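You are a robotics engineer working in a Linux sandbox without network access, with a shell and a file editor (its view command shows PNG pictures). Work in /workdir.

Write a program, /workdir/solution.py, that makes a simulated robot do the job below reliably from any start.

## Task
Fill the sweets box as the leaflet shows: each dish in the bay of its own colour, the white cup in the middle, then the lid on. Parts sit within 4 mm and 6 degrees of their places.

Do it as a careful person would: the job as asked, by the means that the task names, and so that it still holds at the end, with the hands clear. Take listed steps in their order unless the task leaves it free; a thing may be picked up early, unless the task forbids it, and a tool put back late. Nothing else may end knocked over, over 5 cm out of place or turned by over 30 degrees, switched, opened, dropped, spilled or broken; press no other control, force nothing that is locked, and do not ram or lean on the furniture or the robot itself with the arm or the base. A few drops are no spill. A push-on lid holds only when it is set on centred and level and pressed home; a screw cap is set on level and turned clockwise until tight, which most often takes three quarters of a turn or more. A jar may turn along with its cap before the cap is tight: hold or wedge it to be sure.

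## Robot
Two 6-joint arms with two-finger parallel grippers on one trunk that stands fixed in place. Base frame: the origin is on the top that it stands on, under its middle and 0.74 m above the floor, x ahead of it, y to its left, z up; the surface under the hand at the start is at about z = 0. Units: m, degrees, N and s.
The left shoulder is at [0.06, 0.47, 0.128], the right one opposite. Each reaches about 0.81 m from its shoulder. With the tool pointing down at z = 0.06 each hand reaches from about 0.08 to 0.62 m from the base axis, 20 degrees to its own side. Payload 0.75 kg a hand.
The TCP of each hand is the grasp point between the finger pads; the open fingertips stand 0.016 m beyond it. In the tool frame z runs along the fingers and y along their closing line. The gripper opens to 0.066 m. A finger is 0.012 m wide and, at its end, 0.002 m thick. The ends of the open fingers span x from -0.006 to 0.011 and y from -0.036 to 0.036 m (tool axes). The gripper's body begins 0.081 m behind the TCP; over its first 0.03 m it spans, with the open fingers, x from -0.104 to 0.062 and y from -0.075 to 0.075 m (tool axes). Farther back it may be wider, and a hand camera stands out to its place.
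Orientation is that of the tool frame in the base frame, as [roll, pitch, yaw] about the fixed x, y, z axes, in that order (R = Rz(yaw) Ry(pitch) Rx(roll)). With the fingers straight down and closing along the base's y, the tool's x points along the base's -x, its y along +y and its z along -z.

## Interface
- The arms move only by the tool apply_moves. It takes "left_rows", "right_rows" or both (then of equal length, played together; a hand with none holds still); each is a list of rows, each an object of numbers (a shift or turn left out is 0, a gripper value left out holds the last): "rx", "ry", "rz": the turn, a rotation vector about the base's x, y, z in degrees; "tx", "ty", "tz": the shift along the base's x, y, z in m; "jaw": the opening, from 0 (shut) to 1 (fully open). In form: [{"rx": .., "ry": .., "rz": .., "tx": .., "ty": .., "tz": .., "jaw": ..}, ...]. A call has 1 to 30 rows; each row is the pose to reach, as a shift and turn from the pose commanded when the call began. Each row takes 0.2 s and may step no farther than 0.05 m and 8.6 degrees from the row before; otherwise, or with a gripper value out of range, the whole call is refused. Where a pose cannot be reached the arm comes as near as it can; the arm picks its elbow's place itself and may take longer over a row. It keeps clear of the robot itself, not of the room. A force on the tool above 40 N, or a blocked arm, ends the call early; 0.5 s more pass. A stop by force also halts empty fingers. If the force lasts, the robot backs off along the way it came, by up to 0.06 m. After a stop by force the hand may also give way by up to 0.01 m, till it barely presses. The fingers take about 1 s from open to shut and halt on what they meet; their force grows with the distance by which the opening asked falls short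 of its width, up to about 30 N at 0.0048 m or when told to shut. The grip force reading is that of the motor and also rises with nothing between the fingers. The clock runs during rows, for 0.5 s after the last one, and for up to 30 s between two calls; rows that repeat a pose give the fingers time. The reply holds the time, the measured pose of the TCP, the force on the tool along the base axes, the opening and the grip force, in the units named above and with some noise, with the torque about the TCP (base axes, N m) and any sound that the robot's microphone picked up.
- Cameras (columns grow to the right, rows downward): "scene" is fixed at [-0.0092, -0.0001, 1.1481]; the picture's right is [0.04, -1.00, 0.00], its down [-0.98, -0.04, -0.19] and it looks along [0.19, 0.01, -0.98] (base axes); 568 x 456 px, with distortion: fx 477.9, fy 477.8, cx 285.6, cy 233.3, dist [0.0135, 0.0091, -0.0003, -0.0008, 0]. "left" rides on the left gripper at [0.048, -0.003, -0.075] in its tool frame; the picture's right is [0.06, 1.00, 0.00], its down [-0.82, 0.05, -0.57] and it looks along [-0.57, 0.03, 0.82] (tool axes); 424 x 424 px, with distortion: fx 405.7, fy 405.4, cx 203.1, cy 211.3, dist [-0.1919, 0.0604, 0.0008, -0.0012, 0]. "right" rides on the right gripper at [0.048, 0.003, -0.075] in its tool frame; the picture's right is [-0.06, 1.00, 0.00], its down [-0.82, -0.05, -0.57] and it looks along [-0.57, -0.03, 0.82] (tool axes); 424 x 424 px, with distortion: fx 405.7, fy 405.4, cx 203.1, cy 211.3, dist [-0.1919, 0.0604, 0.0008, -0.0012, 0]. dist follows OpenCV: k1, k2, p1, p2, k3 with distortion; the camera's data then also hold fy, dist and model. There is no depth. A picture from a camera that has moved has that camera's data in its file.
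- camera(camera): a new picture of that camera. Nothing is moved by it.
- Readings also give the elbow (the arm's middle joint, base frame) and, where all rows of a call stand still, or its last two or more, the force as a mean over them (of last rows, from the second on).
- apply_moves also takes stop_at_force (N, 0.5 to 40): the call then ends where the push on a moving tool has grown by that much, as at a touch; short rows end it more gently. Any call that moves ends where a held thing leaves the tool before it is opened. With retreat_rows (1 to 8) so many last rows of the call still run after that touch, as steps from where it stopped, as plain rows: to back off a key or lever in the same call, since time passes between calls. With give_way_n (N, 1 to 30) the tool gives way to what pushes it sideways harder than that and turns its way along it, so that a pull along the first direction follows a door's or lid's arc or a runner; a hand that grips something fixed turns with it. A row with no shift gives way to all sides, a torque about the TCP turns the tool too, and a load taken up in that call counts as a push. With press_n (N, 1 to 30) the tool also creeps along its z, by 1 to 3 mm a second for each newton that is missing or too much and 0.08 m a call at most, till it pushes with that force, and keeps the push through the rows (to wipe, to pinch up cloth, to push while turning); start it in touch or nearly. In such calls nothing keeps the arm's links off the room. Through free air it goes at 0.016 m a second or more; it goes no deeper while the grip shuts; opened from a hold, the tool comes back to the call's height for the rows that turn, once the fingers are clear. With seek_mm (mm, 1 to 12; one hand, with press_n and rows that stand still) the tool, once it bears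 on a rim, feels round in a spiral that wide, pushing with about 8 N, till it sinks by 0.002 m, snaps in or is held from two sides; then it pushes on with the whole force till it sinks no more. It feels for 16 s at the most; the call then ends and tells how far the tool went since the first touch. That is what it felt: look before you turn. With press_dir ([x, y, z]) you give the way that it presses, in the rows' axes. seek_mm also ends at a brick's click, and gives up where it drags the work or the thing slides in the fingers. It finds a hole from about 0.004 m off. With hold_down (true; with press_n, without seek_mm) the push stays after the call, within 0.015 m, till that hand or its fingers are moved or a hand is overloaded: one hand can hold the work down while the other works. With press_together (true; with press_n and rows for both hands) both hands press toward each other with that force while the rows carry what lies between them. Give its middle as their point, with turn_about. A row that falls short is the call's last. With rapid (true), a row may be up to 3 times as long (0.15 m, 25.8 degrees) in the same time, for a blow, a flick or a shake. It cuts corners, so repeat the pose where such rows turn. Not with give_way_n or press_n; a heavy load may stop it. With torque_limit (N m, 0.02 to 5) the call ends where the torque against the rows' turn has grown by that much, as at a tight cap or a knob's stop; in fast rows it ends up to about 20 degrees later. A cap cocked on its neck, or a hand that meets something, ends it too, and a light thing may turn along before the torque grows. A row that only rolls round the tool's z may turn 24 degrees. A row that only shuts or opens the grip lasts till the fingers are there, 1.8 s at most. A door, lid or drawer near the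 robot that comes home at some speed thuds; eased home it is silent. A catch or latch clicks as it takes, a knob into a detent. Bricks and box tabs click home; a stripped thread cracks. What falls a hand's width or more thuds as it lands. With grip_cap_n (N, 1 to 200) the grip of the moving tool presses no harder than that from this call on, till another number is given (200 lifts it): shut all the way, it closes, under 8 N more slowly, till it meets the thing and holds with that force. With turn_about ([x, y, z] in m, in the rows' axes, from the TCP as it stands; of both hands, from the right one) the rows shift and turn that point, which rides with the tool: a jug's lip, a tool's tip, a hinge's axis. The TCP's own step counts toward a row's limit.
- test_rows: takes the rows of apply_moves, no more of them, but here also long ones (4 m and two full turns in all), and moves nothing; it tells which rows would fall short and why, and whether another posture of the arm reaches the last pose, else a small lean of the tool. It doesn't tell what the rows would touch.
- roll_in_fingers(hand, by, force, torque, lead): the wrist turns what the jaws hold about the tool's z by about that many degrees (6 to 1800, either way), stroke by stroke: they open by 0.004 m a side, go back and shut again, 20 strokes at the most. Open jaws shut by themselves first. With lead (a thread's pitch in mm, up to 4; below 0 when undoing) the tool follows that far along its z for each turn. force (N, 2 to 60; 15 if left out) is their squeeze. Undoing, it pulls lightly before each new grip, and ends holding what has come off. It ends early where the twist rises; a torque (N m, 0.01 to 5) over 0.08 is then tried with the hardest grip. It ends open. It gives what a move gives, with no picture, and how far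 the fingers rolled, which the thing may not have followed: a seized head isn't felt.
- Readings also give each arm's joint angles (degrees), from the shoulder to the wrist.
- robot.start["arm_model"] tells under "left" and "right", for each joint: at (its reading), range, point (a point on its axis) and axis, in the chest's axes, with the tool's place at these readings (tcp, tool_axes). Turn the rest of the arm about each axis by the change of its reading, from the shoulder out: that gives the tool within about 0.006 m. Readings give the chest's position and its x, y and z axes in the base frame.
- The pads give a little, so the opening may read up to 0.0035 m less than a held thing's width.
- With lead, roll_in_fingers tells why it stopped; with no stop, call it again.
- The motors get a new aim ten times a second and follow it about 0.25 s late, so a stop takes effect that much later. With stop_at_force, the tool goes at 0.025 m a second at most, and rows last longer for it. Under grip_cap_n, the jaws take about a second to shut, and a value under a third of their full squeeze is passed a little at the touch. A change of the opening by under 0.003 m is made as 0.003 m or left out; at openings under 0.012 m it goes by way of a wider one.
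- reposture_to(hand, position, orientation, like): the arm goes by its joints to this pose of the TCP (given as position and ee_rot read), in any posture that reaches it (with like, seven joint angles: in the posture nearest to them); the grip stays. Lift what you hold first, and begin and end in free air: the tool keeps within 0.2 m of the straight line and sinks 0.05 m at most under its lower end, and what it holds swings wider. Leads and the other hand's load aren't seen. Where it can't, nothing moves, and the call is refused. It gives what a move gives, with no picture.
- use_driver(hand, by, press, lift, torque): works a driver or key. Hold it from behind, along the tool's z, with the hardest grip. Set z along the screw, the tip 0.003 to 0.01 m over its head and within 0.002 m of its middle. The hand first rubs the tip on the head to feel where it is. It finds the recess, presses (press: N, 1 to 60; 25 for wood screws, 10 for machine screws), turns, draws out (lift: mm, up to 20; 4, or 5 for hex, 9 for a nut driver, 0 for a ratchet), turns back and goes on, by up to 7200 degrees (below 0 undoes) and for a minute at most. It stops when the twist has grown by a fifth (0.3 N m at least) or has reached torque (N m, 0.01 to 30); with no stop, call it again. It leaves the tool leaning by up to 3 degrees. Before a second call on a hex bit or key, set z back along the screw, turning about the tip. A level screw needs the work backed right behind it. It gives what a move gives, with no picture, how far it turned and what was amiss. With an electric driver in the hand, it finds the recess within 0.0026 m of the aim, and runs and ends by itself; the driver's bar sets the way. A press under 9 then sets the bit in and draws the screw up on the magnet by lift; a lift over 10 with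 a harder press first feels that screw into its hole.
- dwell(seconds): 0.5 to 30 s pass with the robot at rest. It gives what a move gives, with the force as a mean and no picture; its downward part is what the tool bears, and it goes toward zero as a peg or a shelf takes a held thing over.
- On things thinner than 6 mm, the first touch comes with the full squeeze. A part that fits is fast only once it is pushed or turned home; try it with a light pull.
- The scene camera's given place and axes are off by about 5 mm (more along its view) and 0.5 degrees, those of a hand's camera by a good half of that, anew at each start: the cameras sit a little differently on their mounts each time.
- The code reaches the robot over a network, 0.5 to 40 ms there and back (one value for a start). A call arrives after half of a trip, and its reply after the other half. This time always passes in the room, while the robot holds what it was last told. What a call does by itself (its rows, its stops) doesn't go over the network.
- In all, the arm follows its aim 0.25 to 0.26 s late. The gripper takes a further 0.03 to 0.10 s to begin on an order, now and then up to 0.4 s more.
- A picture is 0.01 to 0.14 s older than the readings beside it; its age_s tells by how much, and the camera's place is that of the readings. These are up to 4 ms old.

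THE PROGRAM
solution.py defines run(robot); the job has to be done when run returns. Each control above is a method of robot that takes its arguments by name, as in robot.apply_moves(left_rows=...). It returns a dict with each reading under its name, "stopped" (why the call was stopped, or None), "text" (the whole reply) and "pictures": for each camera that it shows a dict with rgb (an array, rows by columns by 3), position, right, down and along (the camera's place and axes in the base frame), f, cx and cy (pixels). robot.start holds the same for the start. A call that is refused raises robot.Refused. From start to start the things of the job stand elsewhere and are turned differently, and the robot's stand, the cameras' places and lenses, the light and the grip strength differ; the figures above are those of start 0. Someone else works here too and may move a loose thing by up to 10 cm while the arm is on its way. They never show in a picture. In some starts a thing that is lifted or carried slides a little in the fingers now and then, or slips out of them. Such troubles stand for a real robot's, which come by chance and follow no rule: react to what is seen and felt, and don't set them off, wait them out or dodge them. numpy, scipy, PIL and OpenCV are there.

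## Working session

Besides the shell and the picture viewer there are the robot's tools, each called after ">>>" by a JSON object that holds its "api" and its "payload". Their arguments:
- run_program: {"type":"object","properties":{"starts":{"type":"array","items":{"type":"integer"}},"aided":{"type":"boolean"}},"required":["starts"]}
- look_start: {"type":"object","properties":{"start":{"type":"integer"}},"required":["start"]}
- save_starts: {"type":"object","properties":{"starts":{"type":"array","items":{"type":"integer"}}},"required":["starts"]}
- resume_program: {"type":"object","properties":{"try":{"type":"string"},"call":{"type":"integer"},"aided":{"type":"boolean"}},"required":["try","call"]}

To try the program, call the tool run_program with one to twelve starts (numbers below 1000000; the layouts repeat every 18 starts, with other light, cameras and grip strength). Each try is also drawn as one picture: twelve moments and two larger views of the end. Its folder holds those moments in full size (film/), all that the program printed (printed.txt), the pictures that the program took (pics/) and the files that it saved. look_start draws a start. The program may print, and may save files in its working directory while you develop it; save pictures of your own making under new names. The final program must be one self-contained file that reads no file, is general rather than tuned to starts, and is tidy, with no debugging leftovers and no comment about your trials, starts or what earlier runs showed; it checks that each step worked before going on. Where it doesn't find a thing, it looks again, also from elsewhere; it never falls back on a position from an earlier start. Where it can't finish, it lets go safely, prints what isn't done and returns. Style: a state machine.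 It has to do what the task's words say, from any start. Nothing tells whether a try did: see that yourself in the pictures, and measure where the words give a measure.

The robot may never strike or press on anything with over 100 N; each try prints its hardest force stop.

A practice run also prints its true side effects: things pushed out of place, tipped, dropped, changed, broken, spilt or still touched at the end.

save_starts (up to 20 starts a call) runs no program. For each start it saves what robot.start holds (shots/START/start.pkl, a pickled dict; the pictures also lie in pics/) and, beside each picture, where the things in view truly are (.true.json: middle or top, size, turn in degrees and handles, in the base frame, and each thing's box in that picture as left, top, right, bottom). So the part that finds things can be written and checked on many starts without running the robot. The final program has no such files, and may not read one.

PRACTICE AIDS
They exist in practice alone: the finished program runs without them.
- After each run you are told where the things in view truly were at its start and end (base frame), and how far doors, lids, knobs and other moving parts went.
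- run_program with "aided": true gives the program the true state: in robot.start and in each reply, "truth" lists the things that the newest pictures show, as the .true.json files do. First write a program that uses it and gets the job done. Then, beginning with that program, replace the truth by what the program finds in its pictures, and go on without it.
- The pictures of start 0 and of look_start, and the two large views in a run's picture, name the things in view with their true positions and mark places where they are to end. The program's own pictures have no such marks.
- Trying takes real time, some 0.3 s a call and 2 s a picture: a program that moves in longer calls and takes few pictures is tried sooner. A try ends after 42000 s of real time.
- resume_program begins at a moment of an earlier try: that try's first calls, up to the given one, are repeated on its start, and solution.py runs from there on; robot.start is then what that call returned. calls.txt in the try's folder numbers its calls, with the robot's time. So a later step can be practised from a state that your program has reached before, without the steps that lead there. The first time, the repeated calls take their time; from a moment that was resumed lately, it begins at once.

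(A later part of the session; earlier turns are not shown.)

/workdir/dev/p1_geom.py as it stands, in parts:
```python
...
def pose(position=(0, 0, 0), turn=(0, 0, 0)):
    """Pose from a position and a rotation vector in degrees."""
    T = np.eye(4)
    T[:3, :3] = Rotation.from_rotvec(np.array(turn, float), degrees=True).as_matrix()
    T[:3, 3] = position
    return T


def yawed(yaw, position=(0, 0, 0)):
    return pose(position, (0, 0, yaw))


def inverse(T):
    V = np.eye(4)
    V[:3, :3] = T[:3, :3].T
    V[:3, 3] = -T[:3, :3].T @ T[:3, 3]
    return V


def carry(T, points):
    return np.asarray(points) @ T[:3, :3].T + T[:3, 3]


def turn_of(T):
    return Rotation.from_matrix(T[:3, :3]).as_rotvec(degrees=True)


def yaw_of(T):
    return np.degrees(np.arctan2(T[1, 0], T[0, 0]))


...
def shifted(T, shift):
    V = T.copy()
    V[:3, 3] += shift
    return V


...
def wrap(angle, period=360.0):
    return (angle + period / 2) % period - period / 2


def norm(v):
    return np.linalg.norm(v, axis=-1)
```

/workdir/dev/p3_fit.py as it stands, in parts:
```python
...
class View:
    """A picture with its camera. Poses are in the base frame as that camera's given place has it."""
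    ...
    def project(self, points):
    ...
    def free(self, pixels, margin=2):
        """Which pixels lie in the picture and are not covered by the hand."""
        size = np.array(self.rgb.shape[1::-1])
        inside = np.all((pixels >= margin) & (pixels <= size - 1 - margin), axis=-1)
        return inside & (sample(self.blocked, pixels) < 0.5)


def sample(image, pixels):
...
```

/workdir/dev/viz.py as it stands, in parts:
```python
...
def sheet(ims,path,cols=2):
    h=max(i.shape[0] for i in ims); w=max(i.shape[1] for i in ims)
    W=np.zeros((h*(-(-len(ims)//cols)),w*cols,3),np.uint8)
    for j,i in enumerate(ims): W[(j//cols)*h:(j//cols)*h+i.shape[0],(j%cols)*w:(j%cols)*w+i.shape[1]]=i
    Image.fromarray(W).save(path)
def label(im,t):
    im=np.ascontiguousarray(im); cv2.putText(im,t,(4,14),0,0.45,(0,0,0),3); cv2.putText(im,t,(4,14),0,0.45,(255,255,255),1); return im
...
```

View /tmp/a.png

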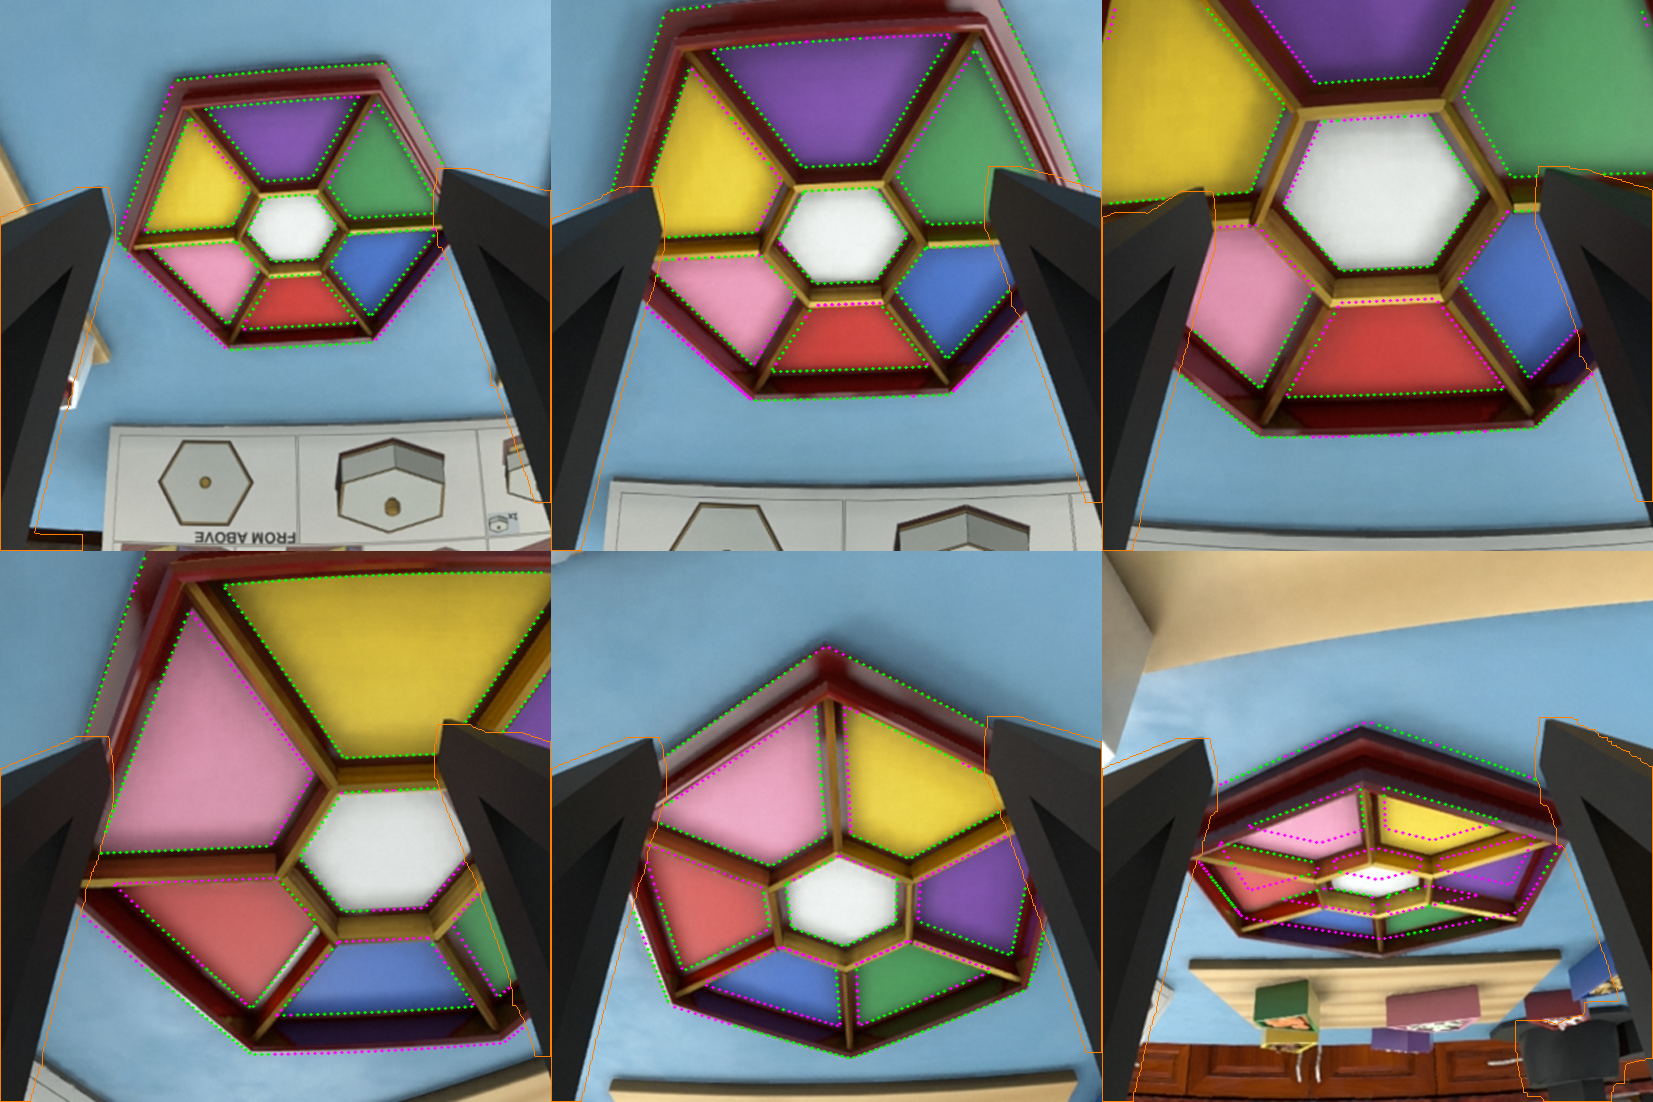

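```bash
cd /workdir/dev; cat > arm0.py <<'EOF'
from p3_fit import *
import pickle
DOWN=np.diag([-1.,1,-1,1])
def grip_pose(position,yaw,pitch=0): return yawed(yaw,position)@DOWN@pose(turn=(0,pitch,0))
class Kin:
    def __init__(s,start,side):
        m=start['arm_model'][side]; idx=[0,1,3,4,5,6]
        s.q0=np.array(m['at'])[idx]; s.pt=np.array(m['point'])[idx]+start['chest position']; s.ax=np.array(m['axis'])[idx]
        s.ax/=norm(s.ax)[:,None]
        s.T0=np.eye(4); s.T0[:3,:3]=Rotation.from_matrix(np.array(m['tool_axes']).T).as_matrix(); s.T0[:3,3]=np.array(m['tcp'])+start['chest position']
    def fk(s,q):
        T=np.eye(4); J=[]
        for p,a,d in zip(s.pt,s.ax,q-s.q0):
            J.append((carry(T,p),T[:3,:3]@a))
            T=T@pose(p,a*d)@pose(-p)
        T=T@s.T0
        return T,np.array([np.r_[np.cross(a,T[:3,3]-p)*np.pi/180,a] for p,a in J]).T
    def ik(s,T,q):
        for i in range(8):
            A,J=s.fk(q); q=q+np.linalg.solve(J,np.concatenate(gap(A,T)))
        return q
def read(r,side):
    T=np.eye(4); T[:3,:3]=Rotation.from_euler('xyz',r[side+'_ee_rot'],degrees=True).as_matrix(); T[:3,3]=r[side+'_position']; return T
class Arm:
    def __init__(s,robot,side,log):
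        s.r=robot; s.side=side; s.last=robot.start; s.cmd=s.T.copy(); s.log=log
        s.base=np.array([0.06,0.47 if side=='left' else -0.47,0])
    @property
    def T(s): return read(s.last,s.side)
    def cyl(s,T):
        d=T[:3,3]-s.base; h=np.degrees(np.arctan2(d[1],d[0])); y=yaw_of(T@DOWN)
        return np.r_[h,norm(d[:2]),d[2],wrap(y-h),turn_of(inverse(grip_pose((0,0,0),y))@T)]
    def uncyl(s,c): return grip_pose(s.base+[c[1]*np.cos(np.radians(c[0])),c[1]*np.sin(np.radians(c[0])),c[2]],c[0]+c[3])@pose(turn=c[4:])
    def play(s,poses,jaw=None,**kw):
        for i in range(0,len(poses),30):
            rows=[]
            for P in poses[i:i+30]:
                row=dict(zip(('tx','ty','tz','rx','ry','rz'),map(float,np.concatenate(gap(s.cmd,P)))))
                if jaw is not None: row['jaw']=jaw
                rows.append(row)
            s.last=s.r.apply_moves(**{s.side+'_rows':rows},**kw); s.cmd=poses[i:i+30][-1]
            s.log.append(('move',s.side,s.cmd,{k:v for k,v in s.last.items() if k!='truth'}))
            if s.last['stopped']: print('STOP',s.side,s.last['stopped'],np.round(s.cyl(s.cmd),2))
    def to(s,T,jaw=None,hold=1,**kw):
        a,b=s.cyl(s.cmd),s.cyl(T); n=1
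        while True:
            P=[s.uncyl(a+(b-a)*k/n) for k in range(n+1)]
            g=[gap(x,y) for x,y in zip(P,P[1:])]
            if max(norm(x[0]) for x in g)<0.035 and max(norm(x[1]) for x in g)<8: break
            n+=1
        s.play(P[1:]+[P[-1]]*hold,jaw,**kw)
    def look(s,tag,cam=None):
        g=s.r.camera(camera=cam or s.side)
        s.log.append(('pic',tag,cam or s.side,s.last,g)); return View(g['pictures'][cam or s.side])
EOF
cd ..; cat > solution.py <<'EOF'
import sys; sys.path.insert(0,'/workdir/dev')
from arm0 import *
def run(robot):
    log=[('start',robot.start)]; rng=np.random.default_rng(int(robot.start['left_position'][0]*1e4))
    A={s:Arm(robot,s,log) for s in ('left','right')}
    def park(a): a.to(shifted(a.cmd,(0,0,0.22-a.cmd[2,3]))); a.to(a.uncyl(np.r_[15 if a.side=='left' else -15,0.25,0.25,0,0,0,0]))
    for a in A.values():
        for j in (1,0.77,0.33,0):
            a.to(a.cmd,jaw=j,hold=3); a.look('jaw%g'%j)
        a.to(a.cmd,jaw=1); park(a)
    g=robot.camera(camera='scene'); log.append(('pic','scene','scene',A['right'].last,g))
    T={t['name']:t for t in robot.start['truth']}; T.update({t['name']:t for t in g['truth']})
    def visit(a,name,rels,zs):
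        c=np.array(T[name]['centre']); d=c-a.base; h=np.degrees(np.arctan2(d[1],d[0]))
        for rel,z in zip(rels,zs):
            yaw=h+rel; back=0.55*(z+0.075-0.03)-0.048
            p=np.r_[c[:2]-back*np.array([np.cos(np.radians(yaw)),np.sin(np.radians(yaw))]),z]
            r=norm((p-a.base)[:2])
            if r>0.55: p[:2]=a.base[:2]+(p-a.base)[:2]*0.55/r
            if r<0.16: p[:2]=a.base[:2]+(p-a.base)[:2]*0.16/r
            P=grip_pose(p,yaw)
            if a.cmd[2,3]<0.14: a.to(shifted(a.cmd,(0,0,0.15-a.cmd[2,3])))
            if z<0.14: a.to(shifted(P,(0,0,0.15-z)))
            a.to(P); a.look(name)
    for name in T:
        if name.endswith(' dish'):
            c=np.array(T[name]['centre']); a=A['left']
            visit(a,name,(rng.uniform(-30,30),rng.uniform(-90,90)),(0.17,0.085))
    visit(A['left'],'lacquer sweets box',(0,rng.uniform(-40,40)),(0.17,0.09)); park(A['left'])
    a=A['right']
    visit(a,'lacquer sweets box',(0,rng.uniform(-100,100)),(0.2,0.08))
    if 'melon seed cup' in T: visit(a,'melon seed cup',(0,rng.uniform(-60,60)),(0.18,0.10))
    visit(a,'sweets box lid',(0,rng.uniform(-60,60),rng.uniform(-60,60)),(0.28,0.22,0.15))
    pickle.dump(log,open('log.pkl','wb'))
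EOF
```

```text
(no output)
```

>>> {"api": "run_program", "payload": {"starts": [1,2,3,4], "aided": true}}

```text
start 1: the program ran to its end; ended at 98 s after 84 calls; force stops 0; side effects: none; picture: runs/005_start1/film.png
truly, at the start (base frame, m): lacquer sweets box middle [0.308, -0.067, 0.01], turned -89.0 degrees; candied coconut dish middle [0.275, 0.104, 0.025], turned 18.0 degrees; candied ginger dish middle [0.209, 0.286, 0.021], turned -50.0 degrees; candied kumquat dish middle [0.499, 0.204, 0.025], turned -9.0 degrees; candied lotus seed dish middle [0.359, 0.364, 0.019], turned -158.0 degrees; candied tamarind dish middle [0.35, 0.24, 0.025], turned -40.0 degrees; candied winter melon dish middle [0.174, 0.13, 0.015], turned 75.0 degrees; melon seed cup middle [0.5, -0.083, 0.022], turned 179.0 degrees; sweets box lid middle [0.418, -0.434, 0.049], turned -176.0 degrees; sweet dish board middle [0.375, 0.2, 0.005], turned -90.0 degrees; sweets box leaflet middle [0.645, -0.096, 0.133], turned -91.0 degrees; sweets lid board middle [0.337, -0.338, 0.005], turned -87.0 degrees
truly, at the end (base frame, m): lacquer sweets box middle [0.308, -0.067, 0.01], turned -89.0 degrees; candied coconut dish middle [0.275, 0.104, 0.025], turned 18.0 degrees; candied ginger dish middle [0.209, 0.286, 0.021], turned -50.0 degrees; candied kumquat dish middle [0.499, 0.204, 0.025], turned -9.0 degrees; candied lotus seed dish middle [0.359, 0.364, 0.019], turned -158.0 degrees; candied tamarind dish middle [0.35, 0.24, 0.025], turned -40.0 degrees; candied winter melon dish middle [0.174, 0.13, 0.015], turned 75.0 degrees; melon seed cup middle [0.5, -0.083, 0.022], turned 179.0 degrees; sweets box lid middle [0.418, -0.434, 0.049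], turned -176.0 degrees; sweets lid board middle [0.337, -0.338, 0.005], turned -87.0 degrees; sweet dish board middle [0.375, 0.2, 0.005], turned -90.0 degrees

start 2: the program ran to its end; ended at 96 s after 84 calls; force stops 0; side effects: none; picture: runs/005_start2/film.png
truly, at the start (base frame, m): lacquer sweets box middle [0.358, -0.061, 0.01], turned -94.0 degrees; candied coconut dish middle [0.257, 0.12, 0.025], turned -80.0 degrees; candied ginger dish middle [0.215, 0.318, 0.023], turned 20.0 degrees; candied kumquat dish middle [0.445, 0.299, 0.025], turned 76.0 degrees; candied lotus seed dish middle [0.36, 0.336, 0.025], turned -94.0 degrees; candied tamarind dish middle [0.546, 0.206, 0.022], turned -178.0 degrees; candied winter melon dish middle [0.169, 0.116, 0.015], turned -85.0 degrees; sweets box lid middle [0.39, -0.29, 0.05], turned 1.0 degrees; sweet dish board middle [0.376, 0.206, 0.005], turned -90.0 degrees; sweets box leaflet middle [0.659, -0.084, 0.133], turned -91.0 degrees; sweets lid board middle [0.364, -0.336, 0.005], turned -86.0 degrees
truly, at the end (base frame, m): lacquer sweets box middle [0.358, -0.061, 0.01], turned -94.0 degrees; candied coconut dish middle [0.257, 0.12, 0.025], turned -80.0 degrees; candied ginger dish middle [0.215, 0.318, 0.023], turned 20.0 degrees; candied kumquat dish middle [0.445, 0.299, 0.025], turned 76.0 degrees; candied lotus seed dish middle [0.36, 0.336, 0.025], turned -94.0 degrees; candied tamarind dish middle [0.546, 0.206, 0.022], turned -178.0 degrees; candied winter melon dish middle [0.169, 0.116, 0.015], turned -85.0 degrees; melon seed cup middle [0.189, -0.36, 0.026], turned -93.0 degrees; sweets box lid middle [0.39, -0.29, 0.05], turned 1.0 degrees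; sweets lid board middle [0.364, -0.336, 0.005], turned -86.0 degrees; sweets box leaflet middle [0.659, -0.084, 0.133], turned -91.0 degrees; sweet dish board middle [0.376, 0.206, 0.005], turned -90.0 degrees

start 3: the program ran to its end; ended at 102 s after 84 calls; force stops 0; side effects: none; picture: runs/005_start3/film.png
truly, at the start (base frame, m): lacquer sweets box middle [0.353, -0.057, 0.01], turned -92.0 degrees; candied coconut dish middle [0.2, 0.15, 0.02], turned 98.0 degrees; candied ginger dish middle [0.373, 0.256, 0.025], turned 5.0 degrees; candied kumquat dish middle [0.316, 0.141, 0.025], turned -166.0 degrees; candied lotus seed dish middle [0.474, 0.373, 0.022], turned -56.0 degrees; candied tamarind dish middle [0.29, 0.373, 0.02], turned -16.0 degrees; candied winter melon dish middle [0.167, -0.006, 0.015], turned -167.0 degrees; melon seed cup middle [0.201, -0.238, 0.027], turned 152.0 degrees; sweets box lid middle [0.425, -0.34, 0.05], turned -90.0 degrees; sweet dish board middle [0.368, 0.218, 0.005], turned -87.0 degrees; sweets lid board middle [0.375, -0.34, 0.005], turned -90.0 degrees; sweets box leaflet middle [0.65, -0.074, 0.133], turned -92.0 degrees
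truly, at the end (base frame, m): lacquer sweets box middle [0.353, -0.057, 0.01], turned -92.0 degrees; candied coconut dish middle [0.2, 0.15, 0.02], turned 98.0 degrees; candied ginger dish middle [0.373, 0.256, 0.025], turned 5.0 degrees; candied kumquat dish middle [0.316, 0.141, 0.025], turned -166.0 degrees; candied lotus seed dish middle [0.474, 0.373, 0.022], turned -56.0 degrees; candied tamarind dish middle [0.29, 0.373, 0.02], turned -16.0 degrees; candied winter melon dish middle [0.167, -0.006, 0.015], turned -167.0 degrees; melon seed cup middle [0.201, -0.238, 0.027], turned 152.0 degrees; sweets box lid middle [0.425, -0.34, 0.05], turned -90.0 degrees; sweets lid board middle [0.375, -0.34, 0.005], turned -90.0 degrees; sweet dish board middle [0.368, 0.218, 0.005], turned -87.0 degrees; sweets box leaflet middle [0.65, -0.074, 0.133], turned -92.0 degrees

start 4: the program ran to its end; ended at 102 s after 84 calls; force stops 0; side effects: none; picture: runs/005_start4/film.png
truly, at the start (base frame, m): lacquer sweets box middle [0.327, -0.061, 0.01], turned -87.0 degrees; candied coconut dish middle [0.163, 0.008, 0.015], turned -127.0 degrees; candied ginger dish middle [0.448, 0.266, 0.025], turned 78.0 degrees; candied kumquat dish middle [0.479, 0.078, 0.023], turned 78.0 degrees; candied lotus seed dish middle [0.337, 0.312, 0.025], turned -21.0 degrees; candied tamarind dish middle [0.547, 0.285, 0.02], turned 50.0 degrees; candied winter melon dish middle [0.313, 0.138, 0.025], turned 16.0 degrees; melon seed cup middle [0.249, -0.358, 0.032], turned -118.0 degrees; sweets box lid middle [0.42, -0.331, 0.05], turned -88.0 degrees; sweet dish board middle [0.373, 0.219, 0.005], turned -90.0 degrees; sweets lid board middle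 [0.37, -0.333, 0.005], turned -88.0 degrees; sweets box leaflet middle [0.65, -0.064, 0.133], turned -92.0 degrees
truly, at the end (base frame, m): lacquer sweets box middle [0.327, -0.061, 0.01], turned -87.0 degrees; candied coconut dish middle [0.163, 0.008, 0.015], turned -127.0 degrees; candied ginger dish middle [0.448, 0.266, 0.025], turned 78.0 degrees; candied kumquat dish middle [0.479, 0.078, 0.023], turned 78.0 degrees; candied lotus seed dish middle [0.337, 0.312, 0.025], turned -21.0 degrees; candied tamarind dish middle [0.547, 0.285, 0.02], turned 50.0 degrees; candied winter melon dish middle [0.313, 0.138, 0.025], turned 16.0 degrees; melon seed cup middle [0.249, -0.358, 0.032], turned -118.0 degrees; sweets box lid middle [0.42, -0.331, 0.05], turned -88.0 degrees; sweets lid board middle [0.37, -0.333, 0.005], turned -88.0 degrees; sweet dish board middle [0.373, 0.219, 0.005], turned -90.0 degrees; sweets box leaflet middle [0.65, -0.064, 0.133], turned -92.0 degrees
```

```bash
cd /workdir/dev; cat > t2.py <<'EOF'
from arm0 import *
np.set_printoptions(precision=2,suppress=True,linewidth=170)
for st in (1,2,3,4):
    L=pickle.load(open(f'../runs/005_start{st}/log.pkl','rb')); S=L[0][1]
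    for side in ('left','right'):
        K=Kin(S,side); qp=K.q0.copy(); rows=[]; fe=[]
        for e in L[1:]:
            if e[0]!='move' or e[1]!=side: continue
            qr=np.array(e[3][side+'_joint angles'])[[0,1,3,4,5,6]]
            T=read(e[3],side); fe.append(np.concatenate(gap(K.fk(qr)[0],T))*[1e3,1e3,1e3,1,1,1])
            q=K.ik(T,qr); qc=K.ik(e[2],qr); rows.append((np.sign(q-qp)*(abs(q-qp)>0.5),qc-q)); qp=q
        s=np.array([r[0] for r in rows]); d=np.array([r[1] for r in rows])
        print(st,side,'fk err max',abs(np.array(fe)).max(0))
        for sg in (1,-1):
            print('   ',sg,np.array([d[s[:,j]==sg,j].mean() if (s[:,j]==sg).any() else 0 for j in range(6)]),np.array([d[s[:,j]==sg,j].std() if (s[:,j]==sg).any() else 0 for j in range(6)]))
print(K.pt,K.ax)
EOF
python t2.py
```

```text
1 left fk err max [0.39 0.8  0.67 0.14 0.1  0.12]
    1 [ 0.48 -2.82 -0.13 -0.77 -3.83  0.46] [ 0.18 13.83  2.19  0.25 13.09  0.48]
    -1 [ 0.33 -0.3   5.54  0.69 -0.23  0.29] [ 0.26  0.43 24.6   0.    2.18  0.26]
1 right fk err max [0.49 0.6  0.65 0.08 0.14 0.1 ]
    1 [ 0.68 -0.41  1.63 -0.9  -1.72  0.47] [0.16 1.06 0.44 0.   1.73 0.18]
    -1 [ 0.49 -1.38  1.23  0.   -1.8   0.37] [0.22 0.86 2.03 0.   0.72 0.41]
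2 left fk err max [0.6  0.51 0.54 0.09 0.15 0.13]
    1 [ 0.38 -0.93 -0.37  0.   -1.59  0.45] [0.18 6.16 1.7  0.   5.55 0.24]
    -1 [ 0.29 -0.37  2.03 -0.14 -0.05  0.34] [ 0.25  0.66 11.6   0.    1.7   0.32]
2 right fk err max [0.57 0.54 0.66 0.1  0.07 0.11]
    1 [ 0.51  0.86  0.96 -1.   -0.97  0.79] [0.11 0.64 0.8  0.   0.77 0.39]
    -1 [ 1.07  0.15  0.17 -0.76 -1.35  1.3 ] [0.27 0.52 0.77 0.   0.8  0.43]
3 left fk err max [0.72 0.63 0.7  0.11 0.1  0.13]
    1 [ 0.57  0.38 -0.07 -0.76 -0.25  0.69] [0.36 0.63 2.27 0.26 2.21 0.46]
    -1 [ 0.51 -0.62 -0.57  0.41 -0.43  0.47] [0.25 0.54 2.22 0.   2.47 0.29]
3 right fk err max [0.78 0.42 0.32 0.1  0.1  0.08]
    1 [ 0.63  0.59  0.37 -1.   -0.43  0.42] [0.29 0.51 0.71 0.   0.71 0.32]
    -1 [ 0.59 -0.21 -0.67 -0.22 -0.77  0.71] [0.36 0.25 0.8  0.   0.96 0.14]
4 left fk err max [0.42 0.56 0.64 0.11 0.08 0.12]
    1 [ 0.13 -0.33 -0.25 -0.53 -0.26  0.27] [0.27 2.51 1.98 0.27 1.12 0.44]
    -1 [ 0.21 -0.6   0.29  0.46  0.18  0.09] [0.34 0.3  3.29 0.2  1.9  0.29]
4 right fk err max [0.33 0.5  0.72 0.14 0.09 0.13]
    1 [ 0.62  0.48  0.86 -0.8  -1.49  1.05] [0.24 0.8  0.42 0.   0.97 0.03]
    -1 [ 0.67 -0.4   0.24 -0.31 -1.    0.6 ] [0.31 1.05 0.73 0.   0.75 0.32]
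[[ 0.06 -0.47  0.08]
 [ 0.06 -0.47  0.13]
 [ 0.15 -0.35  0.4 ]
 [ 0.27 -0.2   0.44]
 [ 0.33 -0.12  0.46]
 [ 0.33 -0.12  0.35]] [[ 0.    0.    1.  ]
 [-0.79  0.62  0.  ]
 [-0.79  0.62  0.  ]
 [ 0.6   0.77  0.2 ]
 [-0.79  0.62  0.  ]
 [-0.01 -0.01 -1.  ]]
```

```bash
cd /workdir/dev; cat > data.py <<'EOF'
from viz import *
from arm0 import read
import pickle,glob
NAMES={'candied coconut dish':'red','candied ginger dish':'blue','candied kumquat dish':'green','candied lotus seed dish':'purple','candied tamarind dish':'yellow','candied winter melon dish':'pink','melon seed cup':'white','sweets box lid':'lid','lacquer sweets box':'box','sweets box leaflet':'leaflet','sweet dish board':'board1','sweets lid board':'board2'}
def true_pose(t):
    n=NAMES[t['name']]; c=np.array(t['centre'])
    if n=='box': return yawed(t['yaw']+90,(c[0],c[1],0))
    if n=='lid': return yawed(t['yaw']+90,c+(0,0,0.0105))
    return yawed(t['yaw']+90,c+(0,0,t['size'][2]/2))
def load(d):
    L=pickle.load(open(d+'/log.pkl','rb')); truth={}
    for t in L[0][1].get('truth',[]): truth[NAMES[t['name']]]=t
    out=[]
    for e in L[1:]:
        if e[0]=='pic':
            for t in e[4].get('truth',[]): truth[NAMES[t['name']]]=t
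            v=View(e[4]['pictures'][e[2]]); v.cam=e[2]; v.read=e[3]; v.tag=NAMES.get(e[1],e[1]); v.truth=truth; v.run=d; out.append(v)
    return out
EOF
python - <<'EOF'
from data import *
V=load('../runs/005_start3')
sheet([label(cv2.resize(v.rgb.astype(np.uint8),(283,283),interpolation=cv2.INTER_AREA),v.tag) for v in V if v.cam!='scene'][2:],'/tmp/a.png',6)
EOF
```

```text
(no output)
```

View /tmp/a.png

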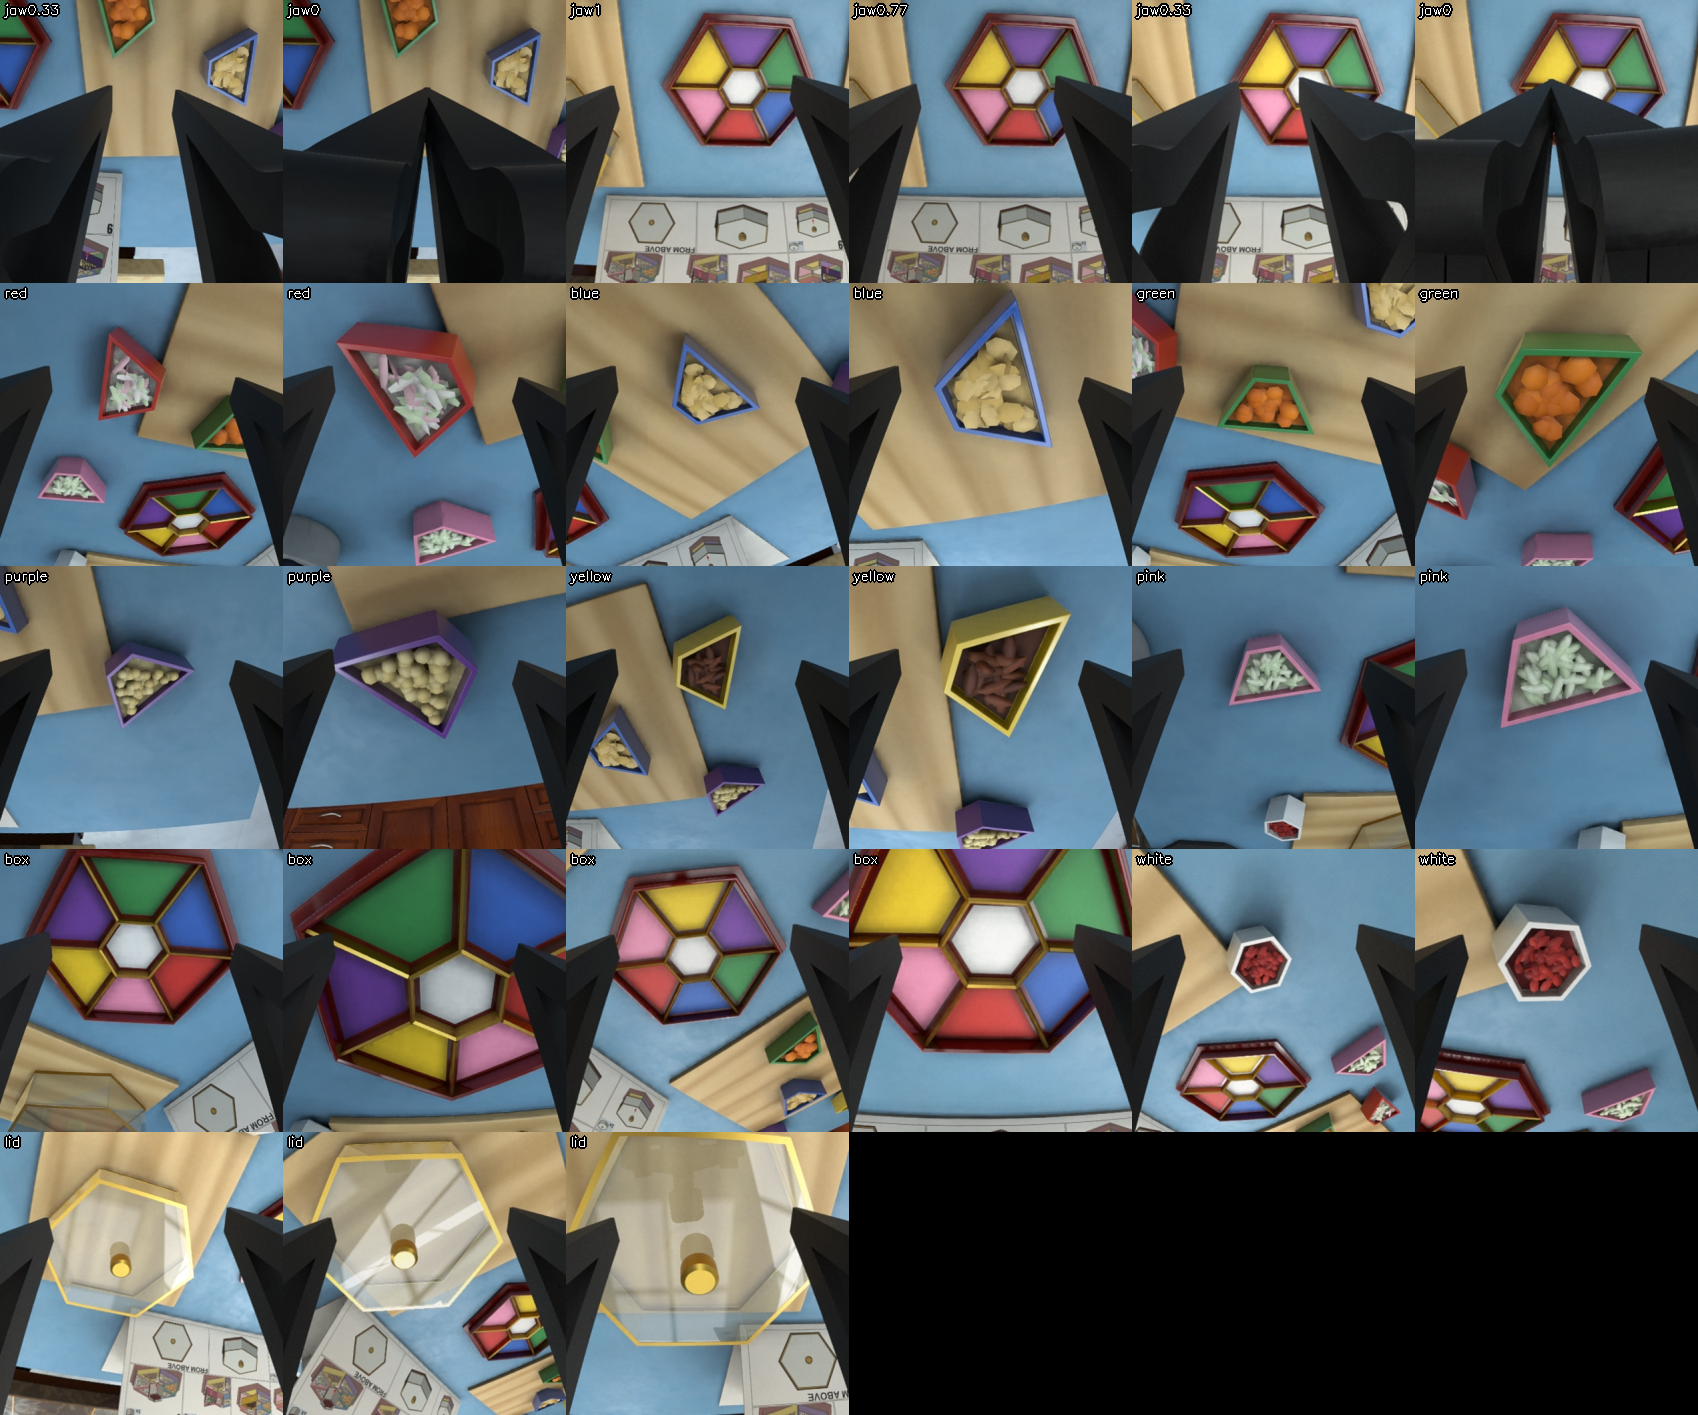

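```bash
cd /workdir/dev; cat > t2.py <<'EOF'
from arm0 import *
np.set_printoptions(precision=2,suppress=True,linewidth=170)
for st in (1,2,3,4):
    L=pickle.load(open(f'../runs/005_start{st}/log.pkl','rb')); S=L[0][1]
    for side in ('left','right'):
        K=Kin(S,side); qp=K.q0.copy(); rows=[]; T0=read(S,side)
        for e in L[1:]:
            if e[0]!='move' or e[1]!=side: continue
            qr=np.array(e[3][side+'_joint angles'])[[0,1,3,4,5,6]]
            T=read(e[3],side); C=e[2].copy(); C[:3,:3]=C[:3,:3]@T0[:3,:3].T@DOWN[:3,:3]
            q=K.ik(T,qr); J=K.fk(q)[1]; Ji=np.linalg.inv(J)
            if norm(T[:2,3]-K.pt[0,:2])<0.53 and abs(q-qp).max()>2:
                rows.append((np.sign(q-qp)*(abs(q-qp)>0.5),Ji@np.concatenate(gap(T,C)),Ji[:,:3],norm(T[:2,3]-K.pt[0,:2]),J.T@np.r_[e[3][side+'_wrist_force'],np.array(e[3][side+'_torque'])*np.pi/180]*180/np.pi))
            qp=q
        A=[];b=[];jj=[]
        for s,d,Jp,r,tau in rows:
            for j in range(6):
                if s[j]:
                    a=np.zeros(3+18); a[:3]=-Jp[j]/1000; a[3+j]=s[j]; a[9+j]=1; a[15+j]=(r-0.4)*10*(j in (1,2)); A.append(a); b.append(d[j]); jj.append(j)
        A=np.array(A); b=np.array(b); jj=np.array(jj)
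        x=np.linalg.solve(A.T@A+1e-3*np.eye(21),A.T@b); res=A@x-b
        print(st,side,'off',x[:3],'play',x[3:9],'sag',x[9:15],x[16:18],'res',np.array([res[jj==j].std() if (jj==j).any() else 0 for j in range(6)]))
        if st==3 and side=='left':
            for s,d,Jp,r,tau in rows[:22]: print('   ',s,d+Jp@x[:3]/1000,round(r,2),tau)
EOF
python t2.py
```

```text
1 left off [-0.27 -2.03  1.25] play [ 0.03  0.67  0.1  -0.11 -0.11  0.22] sag [ 0.38 -0.29 -0.14 -0.   -0.69  0.71] [-0.24  0.04] res [0.19 0.3  1.31 0.07 1.61 0.23]
1 right off [ 2.03 -2.14  1.59] play [ 0.09  0.68  0.31 -0.05  0.31  0.05] sag [-0.31 -0.48  0.56 -0.05 -1.1  -0.22] [-0.37 -0.06] res [0.12 0.14 0.15 0.   0.24 0.1 ]
2 left off [ 0.38 -0.54 -5.02] play [0.02 0.74 0.32 0.08 0.03 0.25] sag [ 0.17 -0.35  0.68 -0.08 -1.69  0.39] [-0.49  0.26] res [0.24 0.35 1.1  0.   1.33 0.35]
2 right off [-0.35 -2.   12.01] play [0.12 0.32 0.3  0.04 0.19 0.1 ] sag [-0.06 -0.41 -0.8  -0.22  0.54  0.29] [-0.11 -0.03] res [0.11 0.16 0.11 0.   0.21 0.2 ]
3 left off [ 1.33 -1.34 -3.34] play [-0.02  0.7   0.08  0.03 -0.11  0.27] sag [ 0.25  0.07  0.13 -0.09 -1.38  0.5 ] [-0.18 -0.04] res [0.23 0.36 1.45 0.14 1.74 0.26]
    [-0. -0.  1. -0. -1.  0.] [ 0.05 -0.59  1.12  0.01 -1.95  0.26] 0.41 [-0.01 -0.27 -3.49 -0.08 -2.28  0.02]
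    [-1. -1.  1.  1.  1. -1.] [ 0.53 -0.94  2.01 -0.09 -1.77  0.61] 0.25 [-0.07  0.12 -2.5   0.07 -1.97  0.04]
    [ 1.  1.  1.  0. -1. -1.] [ 0.45  0.71  1.1  -0.15 -2.05  0.3 ] 0.28 [ 0.06 -0.66 -0.72  0.13  0.34  0.01]
    [-0.  1. -1.  0. -1. -1.] [ 0.12  0.57  0.42 -0.15 -2.06  0.4 ] 0.33 [ 0.31  0.61  3.21  0.06  1.51 -0.  ]
    [-0.  1.  1.  0. -1. -0.] [ 0.17  1.32  0.37 -0.18 -2.2   0.49] 0.33 [ 0.09 -0.93 -1.36  0.01 -0.15  0.02]
    [-0. -1. -1. -0.  1.  0.] [ 0.19 -0.27 -0.35 -0.24 -1.31  0.61] 0.33 [-0.05  1.8   0.88 -0.1  -0.78 -0.02]
    [-1. -1.  1. -0.  1.  1.] [-0.09 -0.34  0.97 -0.06 -1.67  0.62] 0.31 [-0.11  0.02 -3.3   0.06 -2.46  0.02]
    [ 1.  1. -1.  0. -1.  1.] [ 0.46  0.84 -0.1  -0.41 -1.88  0.96] 0.35 [-0.17  0.32  3.05 -0.07  2.17 -0.02]
    [ 0.  1.  1.  0. -1. -0.] [ 0.42  1.02  0.66 -0.39 -2.09  0.87] 0.36 [ 0.18 -1.25 -1.18  0.13  0.11  0.01]
    [ 0. -1. -1. -0.  1.  0.] [ 0.21 -0.35 -0.23 -0.41 -1.08  0.62] 0.35 [-0.4   2.04  0.7  -0.11 -0.96  0.03]
    [ 1. -1. -1.  0.  1. -1.] [ 0.37 -0.48  0.27 -0.22 -1.8   0.35] 0.35 [-0.15  1.71  1.28 -0.04 -0.41  0.01]
    [ 1.  1. -1. -0.  1. -1.] [ 0.19  0.54  0.37 -0.22 -1.81  0.24] 0.41 [ 0.02  0.95  3.5  -0.1   1.84  0.01]
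    [ 0.  1.  1.  0. -1. -0.] [ 0.17  0.76  0.99 -0.21 -2.25  0.25] 0.42 [ 0.07 -1.66 -1.42 -0.09  0.03 -0.01]
    [ 0. -1. -1. -0.  1.  0.] [ 0.17 -1.03  0.52 -0.24 -1.69  0.34] 0.41 [ 0.15  2.63  0.94  0.04 -0.94  0.04]
    [-1. -1.  1.  0. -1.  1.] [ 0.14 -0.36  0.71 -0.21 -1.95  0.63] 0.35 [-0.05  0.12 -3.49  0.   -2.25 -0.03]
    [ 1.  1. -1. -1. -0.  1.] [ 0.19  0.52  0.19 -0.12 -1.31  0.51] 0.42 [-0.06  0.94  3.42  0.08  1.78  0.  ]
    [-0.  1.  1. -0. -1. -0.] [ 0.2   0.96  0.36 -0.12 -1.52  0.66] 0.42 [ 0.08 -1.52 -1.07  0.11  0.2   0.02]
    [ 0. -1. -1. -0.  1.  0.] [ 0.18 -0.82  0.02 -0.05 -1.2   0.49] 0.42 [ 0.16  2.29  1.04  0.12 -0.65  0.  ]
    [ 1. -1.  1.  1.  1. -1.] [ 0.01  0.18  1.46  0.15 -1.88 -0.05] 0.18 [-0.25 -0.35 -2.46 -0.31 -1.68 -0.  ]
    [-1.  1. -1. -0. -1.  1.] [-0.03  0.76  0.52  0.1  -2.31  0.58] 0.22 [-0.24  0.77  2.97 -0.33  1.68 -0.04]
    [-0.  1.  1.  0. -1.  0.] [ 0.06  1.58  0.75  0.11 -2.37  0.44] 0.23 [-0.08 -0.63 -1.06 -0.24  0.1  -0.07]
    [ 0. -1. -1.  0.  1.  0.] [-0.11  0.22  0.31  0.05 -1.64  0.11] 0.23 [-0.11  1.19  1.32 -0.23 -0.52 -0.07]
3 right off [-2.02 -0.93  8.98] play [ 0.23  0.41  0.52 -0.07  0.2   0.02] sag [ 0.13 -0.81 -0.72 -0.12  0.52  0.25] [-0.1  -0.04] res [0.23 0.22 0.15 0.   0.23 0.23]
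4 left off [ 2.21 -2.82 -3.15] play [-0.19  0.68  0.24 -0.05 -0.04  0.1 ] sag [ 0.18  0.1  -0.28 -0.03 -0.94  0.41] [-0.17  0.19] res [0.31 0.29 1.25 0.1  1.49 0.45]
4 right off [0.5  0.08 7.51] play [0.07 0.5  0.55 0.02 0.12 0.09] sag [ 0.09 -0.5  -0.82 -0.01  0.16  0.38] [-0.26 -0.04] res [0.23 0.14 0.17 0.   0.22 0.23]
```

```bash
cd /workdir/dev
cat > t3.py <<'EOF'
from data import *
# colour statistics in scene pictures from truth
rows={}
for st in range(18):
    S=pickle.load(open(f'../shots/{st}/start.pkl','rb'))
    v=View(S['pictures']['scene']); hsv=cv2.cvtColor(v.rgb/255,cv2.COLOR_RGB2HSV)
    tr={NAMES[t['name']]:t for t in json.load(open(f'../shots/{st}/pics/000_scene.true.json'))['things']} if (json:=__import__('json')) else 0
    g=np.stack(np.meshgrid(np.linspace(0.05,0.55,40),np.linspace(-0.5,0.5,80),[0.0]),-1).reshape(-1,3)
    px=v.project(g); c=sample(v.rgb,px[v.free(px)]); h=cv2.cvtColor(c[None]/255,cv2.COLOR_RGB2HSV)[0]
    tb=(h[:,0]>180)&(h[:,0]<225)&(h[:,1]>0.2); bd=(h[:,0]>20)&(h[:,0]<60)&(h[:,1]>0.2)
    print(st,'table',np.median(c[tb],0).round(),np.median(h[tb],0).round(2),'board',np.median(c[bd],0).round(),np.median(h[bd],0).round(2),end=' | ')
    for cam in ('left','right'):
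        v=View(S['pictures'][cam]); c=v.rgb.reshape(-1,3); h=cv2.cvtColor(v.rgb/255,cv2.COLOR_RGB2HSV).reshape(-1,3)
        tb=(h[:,0]>180)&(h[:,0]<225)&(h[:,1]>0.2)&(h[:,2]>0.3); print(np.median(h[tb],0).round(2),end=' ')
    print()
EOF
python t3.py
```

```text
0 table [117. 152. 173.] [202.46   0.32   0.68] board [204. 166. 116.] [34.13  0.43  0.8 ] | [203.16   0.33   0.8 ] [202.73   0.37   0.73] 
1 table [117. 152. 172.] [201.91   0.32   0.68] board [197. 165. 115.] [36.63  0.41  0.77] | [199.69   0.29   0.78] [201.25   0.32   0.87] 
2 table [113. 150. 167.] [198.7    0.32   0.66] board [204. 172. 122.] [38.12  0.41  0.8 ] | [198.     0.32   0.83] [198.62   0.3    0.8 ] 
3 table [ 98. 131. 153.] [203.3    0.36   0.6 ] board [173. 146. 102.] [35.54  0.41  0.68] | [205.45   0.41   0.69] [203.14   0.37   0.74] 
4 table [108. 147. 160.] [194.57   0.32   0.63] board [175. 149.  96.] [39.76  0.44  0.69] | [195.25   0.3    0.73] [197.45   0.32   0.65] 
5 table [114. 164. 196.] [204.     0.42   0.77] board [197. 179. 133.] [42.97  0.31  0.77] | [205.     0.43   0.86] [204.12   0.43   0.85] 
6 table [ 88. 128. 152.] [202.74   0.41   0.6 ] board [155. 136.  95.] [41.07  0.37  0.61] | [201.56   0.38   0.68] [203.28   0.41   0.69] 
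7 table [ 90. 130. 154.] [202.94   0.42   0.61] board [160. 144. 105.] [42.89  0.34  0.63] | [201.97   0.37   0.73] [201.97   0.39   0.71] 
8 table [114. 159. 192.] [205.41   0.41   0.75] board [191. 168. 124.] [39.09  0.34  0.75] | [207.     0.41   0.77] [206.05   0.39   0.82] 
9 table [105. 145. 162.] [198.31   0.34   0.63] board [186. 161. 110.] [39.45  0.41  0.73] | [200.     0.36   0.68] [200.44   0.39   0.87] 
10 table [116. 161. 199.] [207.24   0.4    0.78] board [191. 171. 135.] [38.95  0.29  0.75] | [206.92   0.41   0.78] [207.39   0.42   0.86] 
11 table [ 98. 143. 174.] [204.63   0.43   0.68] board [168. 150. 110.] [41.46  0.33  0.66] | [206.15   0.39   0.81] [201.33   0.38   0.84] 
12 table [105. 150. 177.] [203.19   0.41   0.7 ] board [179. 158. 114.] [40.57  0.35  0.7 ] | [204.18   0.35   0.77] [204.44   0.43   0.79] 
13 table [ 95. 134. 160.] [204.     0.41   0.63] board [175. 152. 106.] [39.9   0.37  0.69] | [204.     0.38   0.71] [203.08   0.33   0.69] 
14 table [ 83. 125. 157.] [205.67   0.47   0.61] board [155. 144. 108.] [46.15  0.29  0.61] | [207.1    0.45   0.76] [205.06   0.46   0.67] 
15 table [121. 167. 193.] [201.21   0.38   0.76] board [194. 174. 125.] [42.6   0.35  0.76] | [202.61   0.36   0.74] [203.57   0.4    0.83] 
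16 table [120. 162. 186.] [202.07   0.35   0.73] board [216. 183. 130.] [36.95  0.38  0.85] | [202.7    0.38   0.73] [203.85   0.39   0.79] 
17 table [109. 151. 174.] [201.67   0.37   0.68] board [182. 159. 119.] [40.24  0.35  0.72] | [204.     0.39   0.89] [204.16   0.37   0.79] 
```

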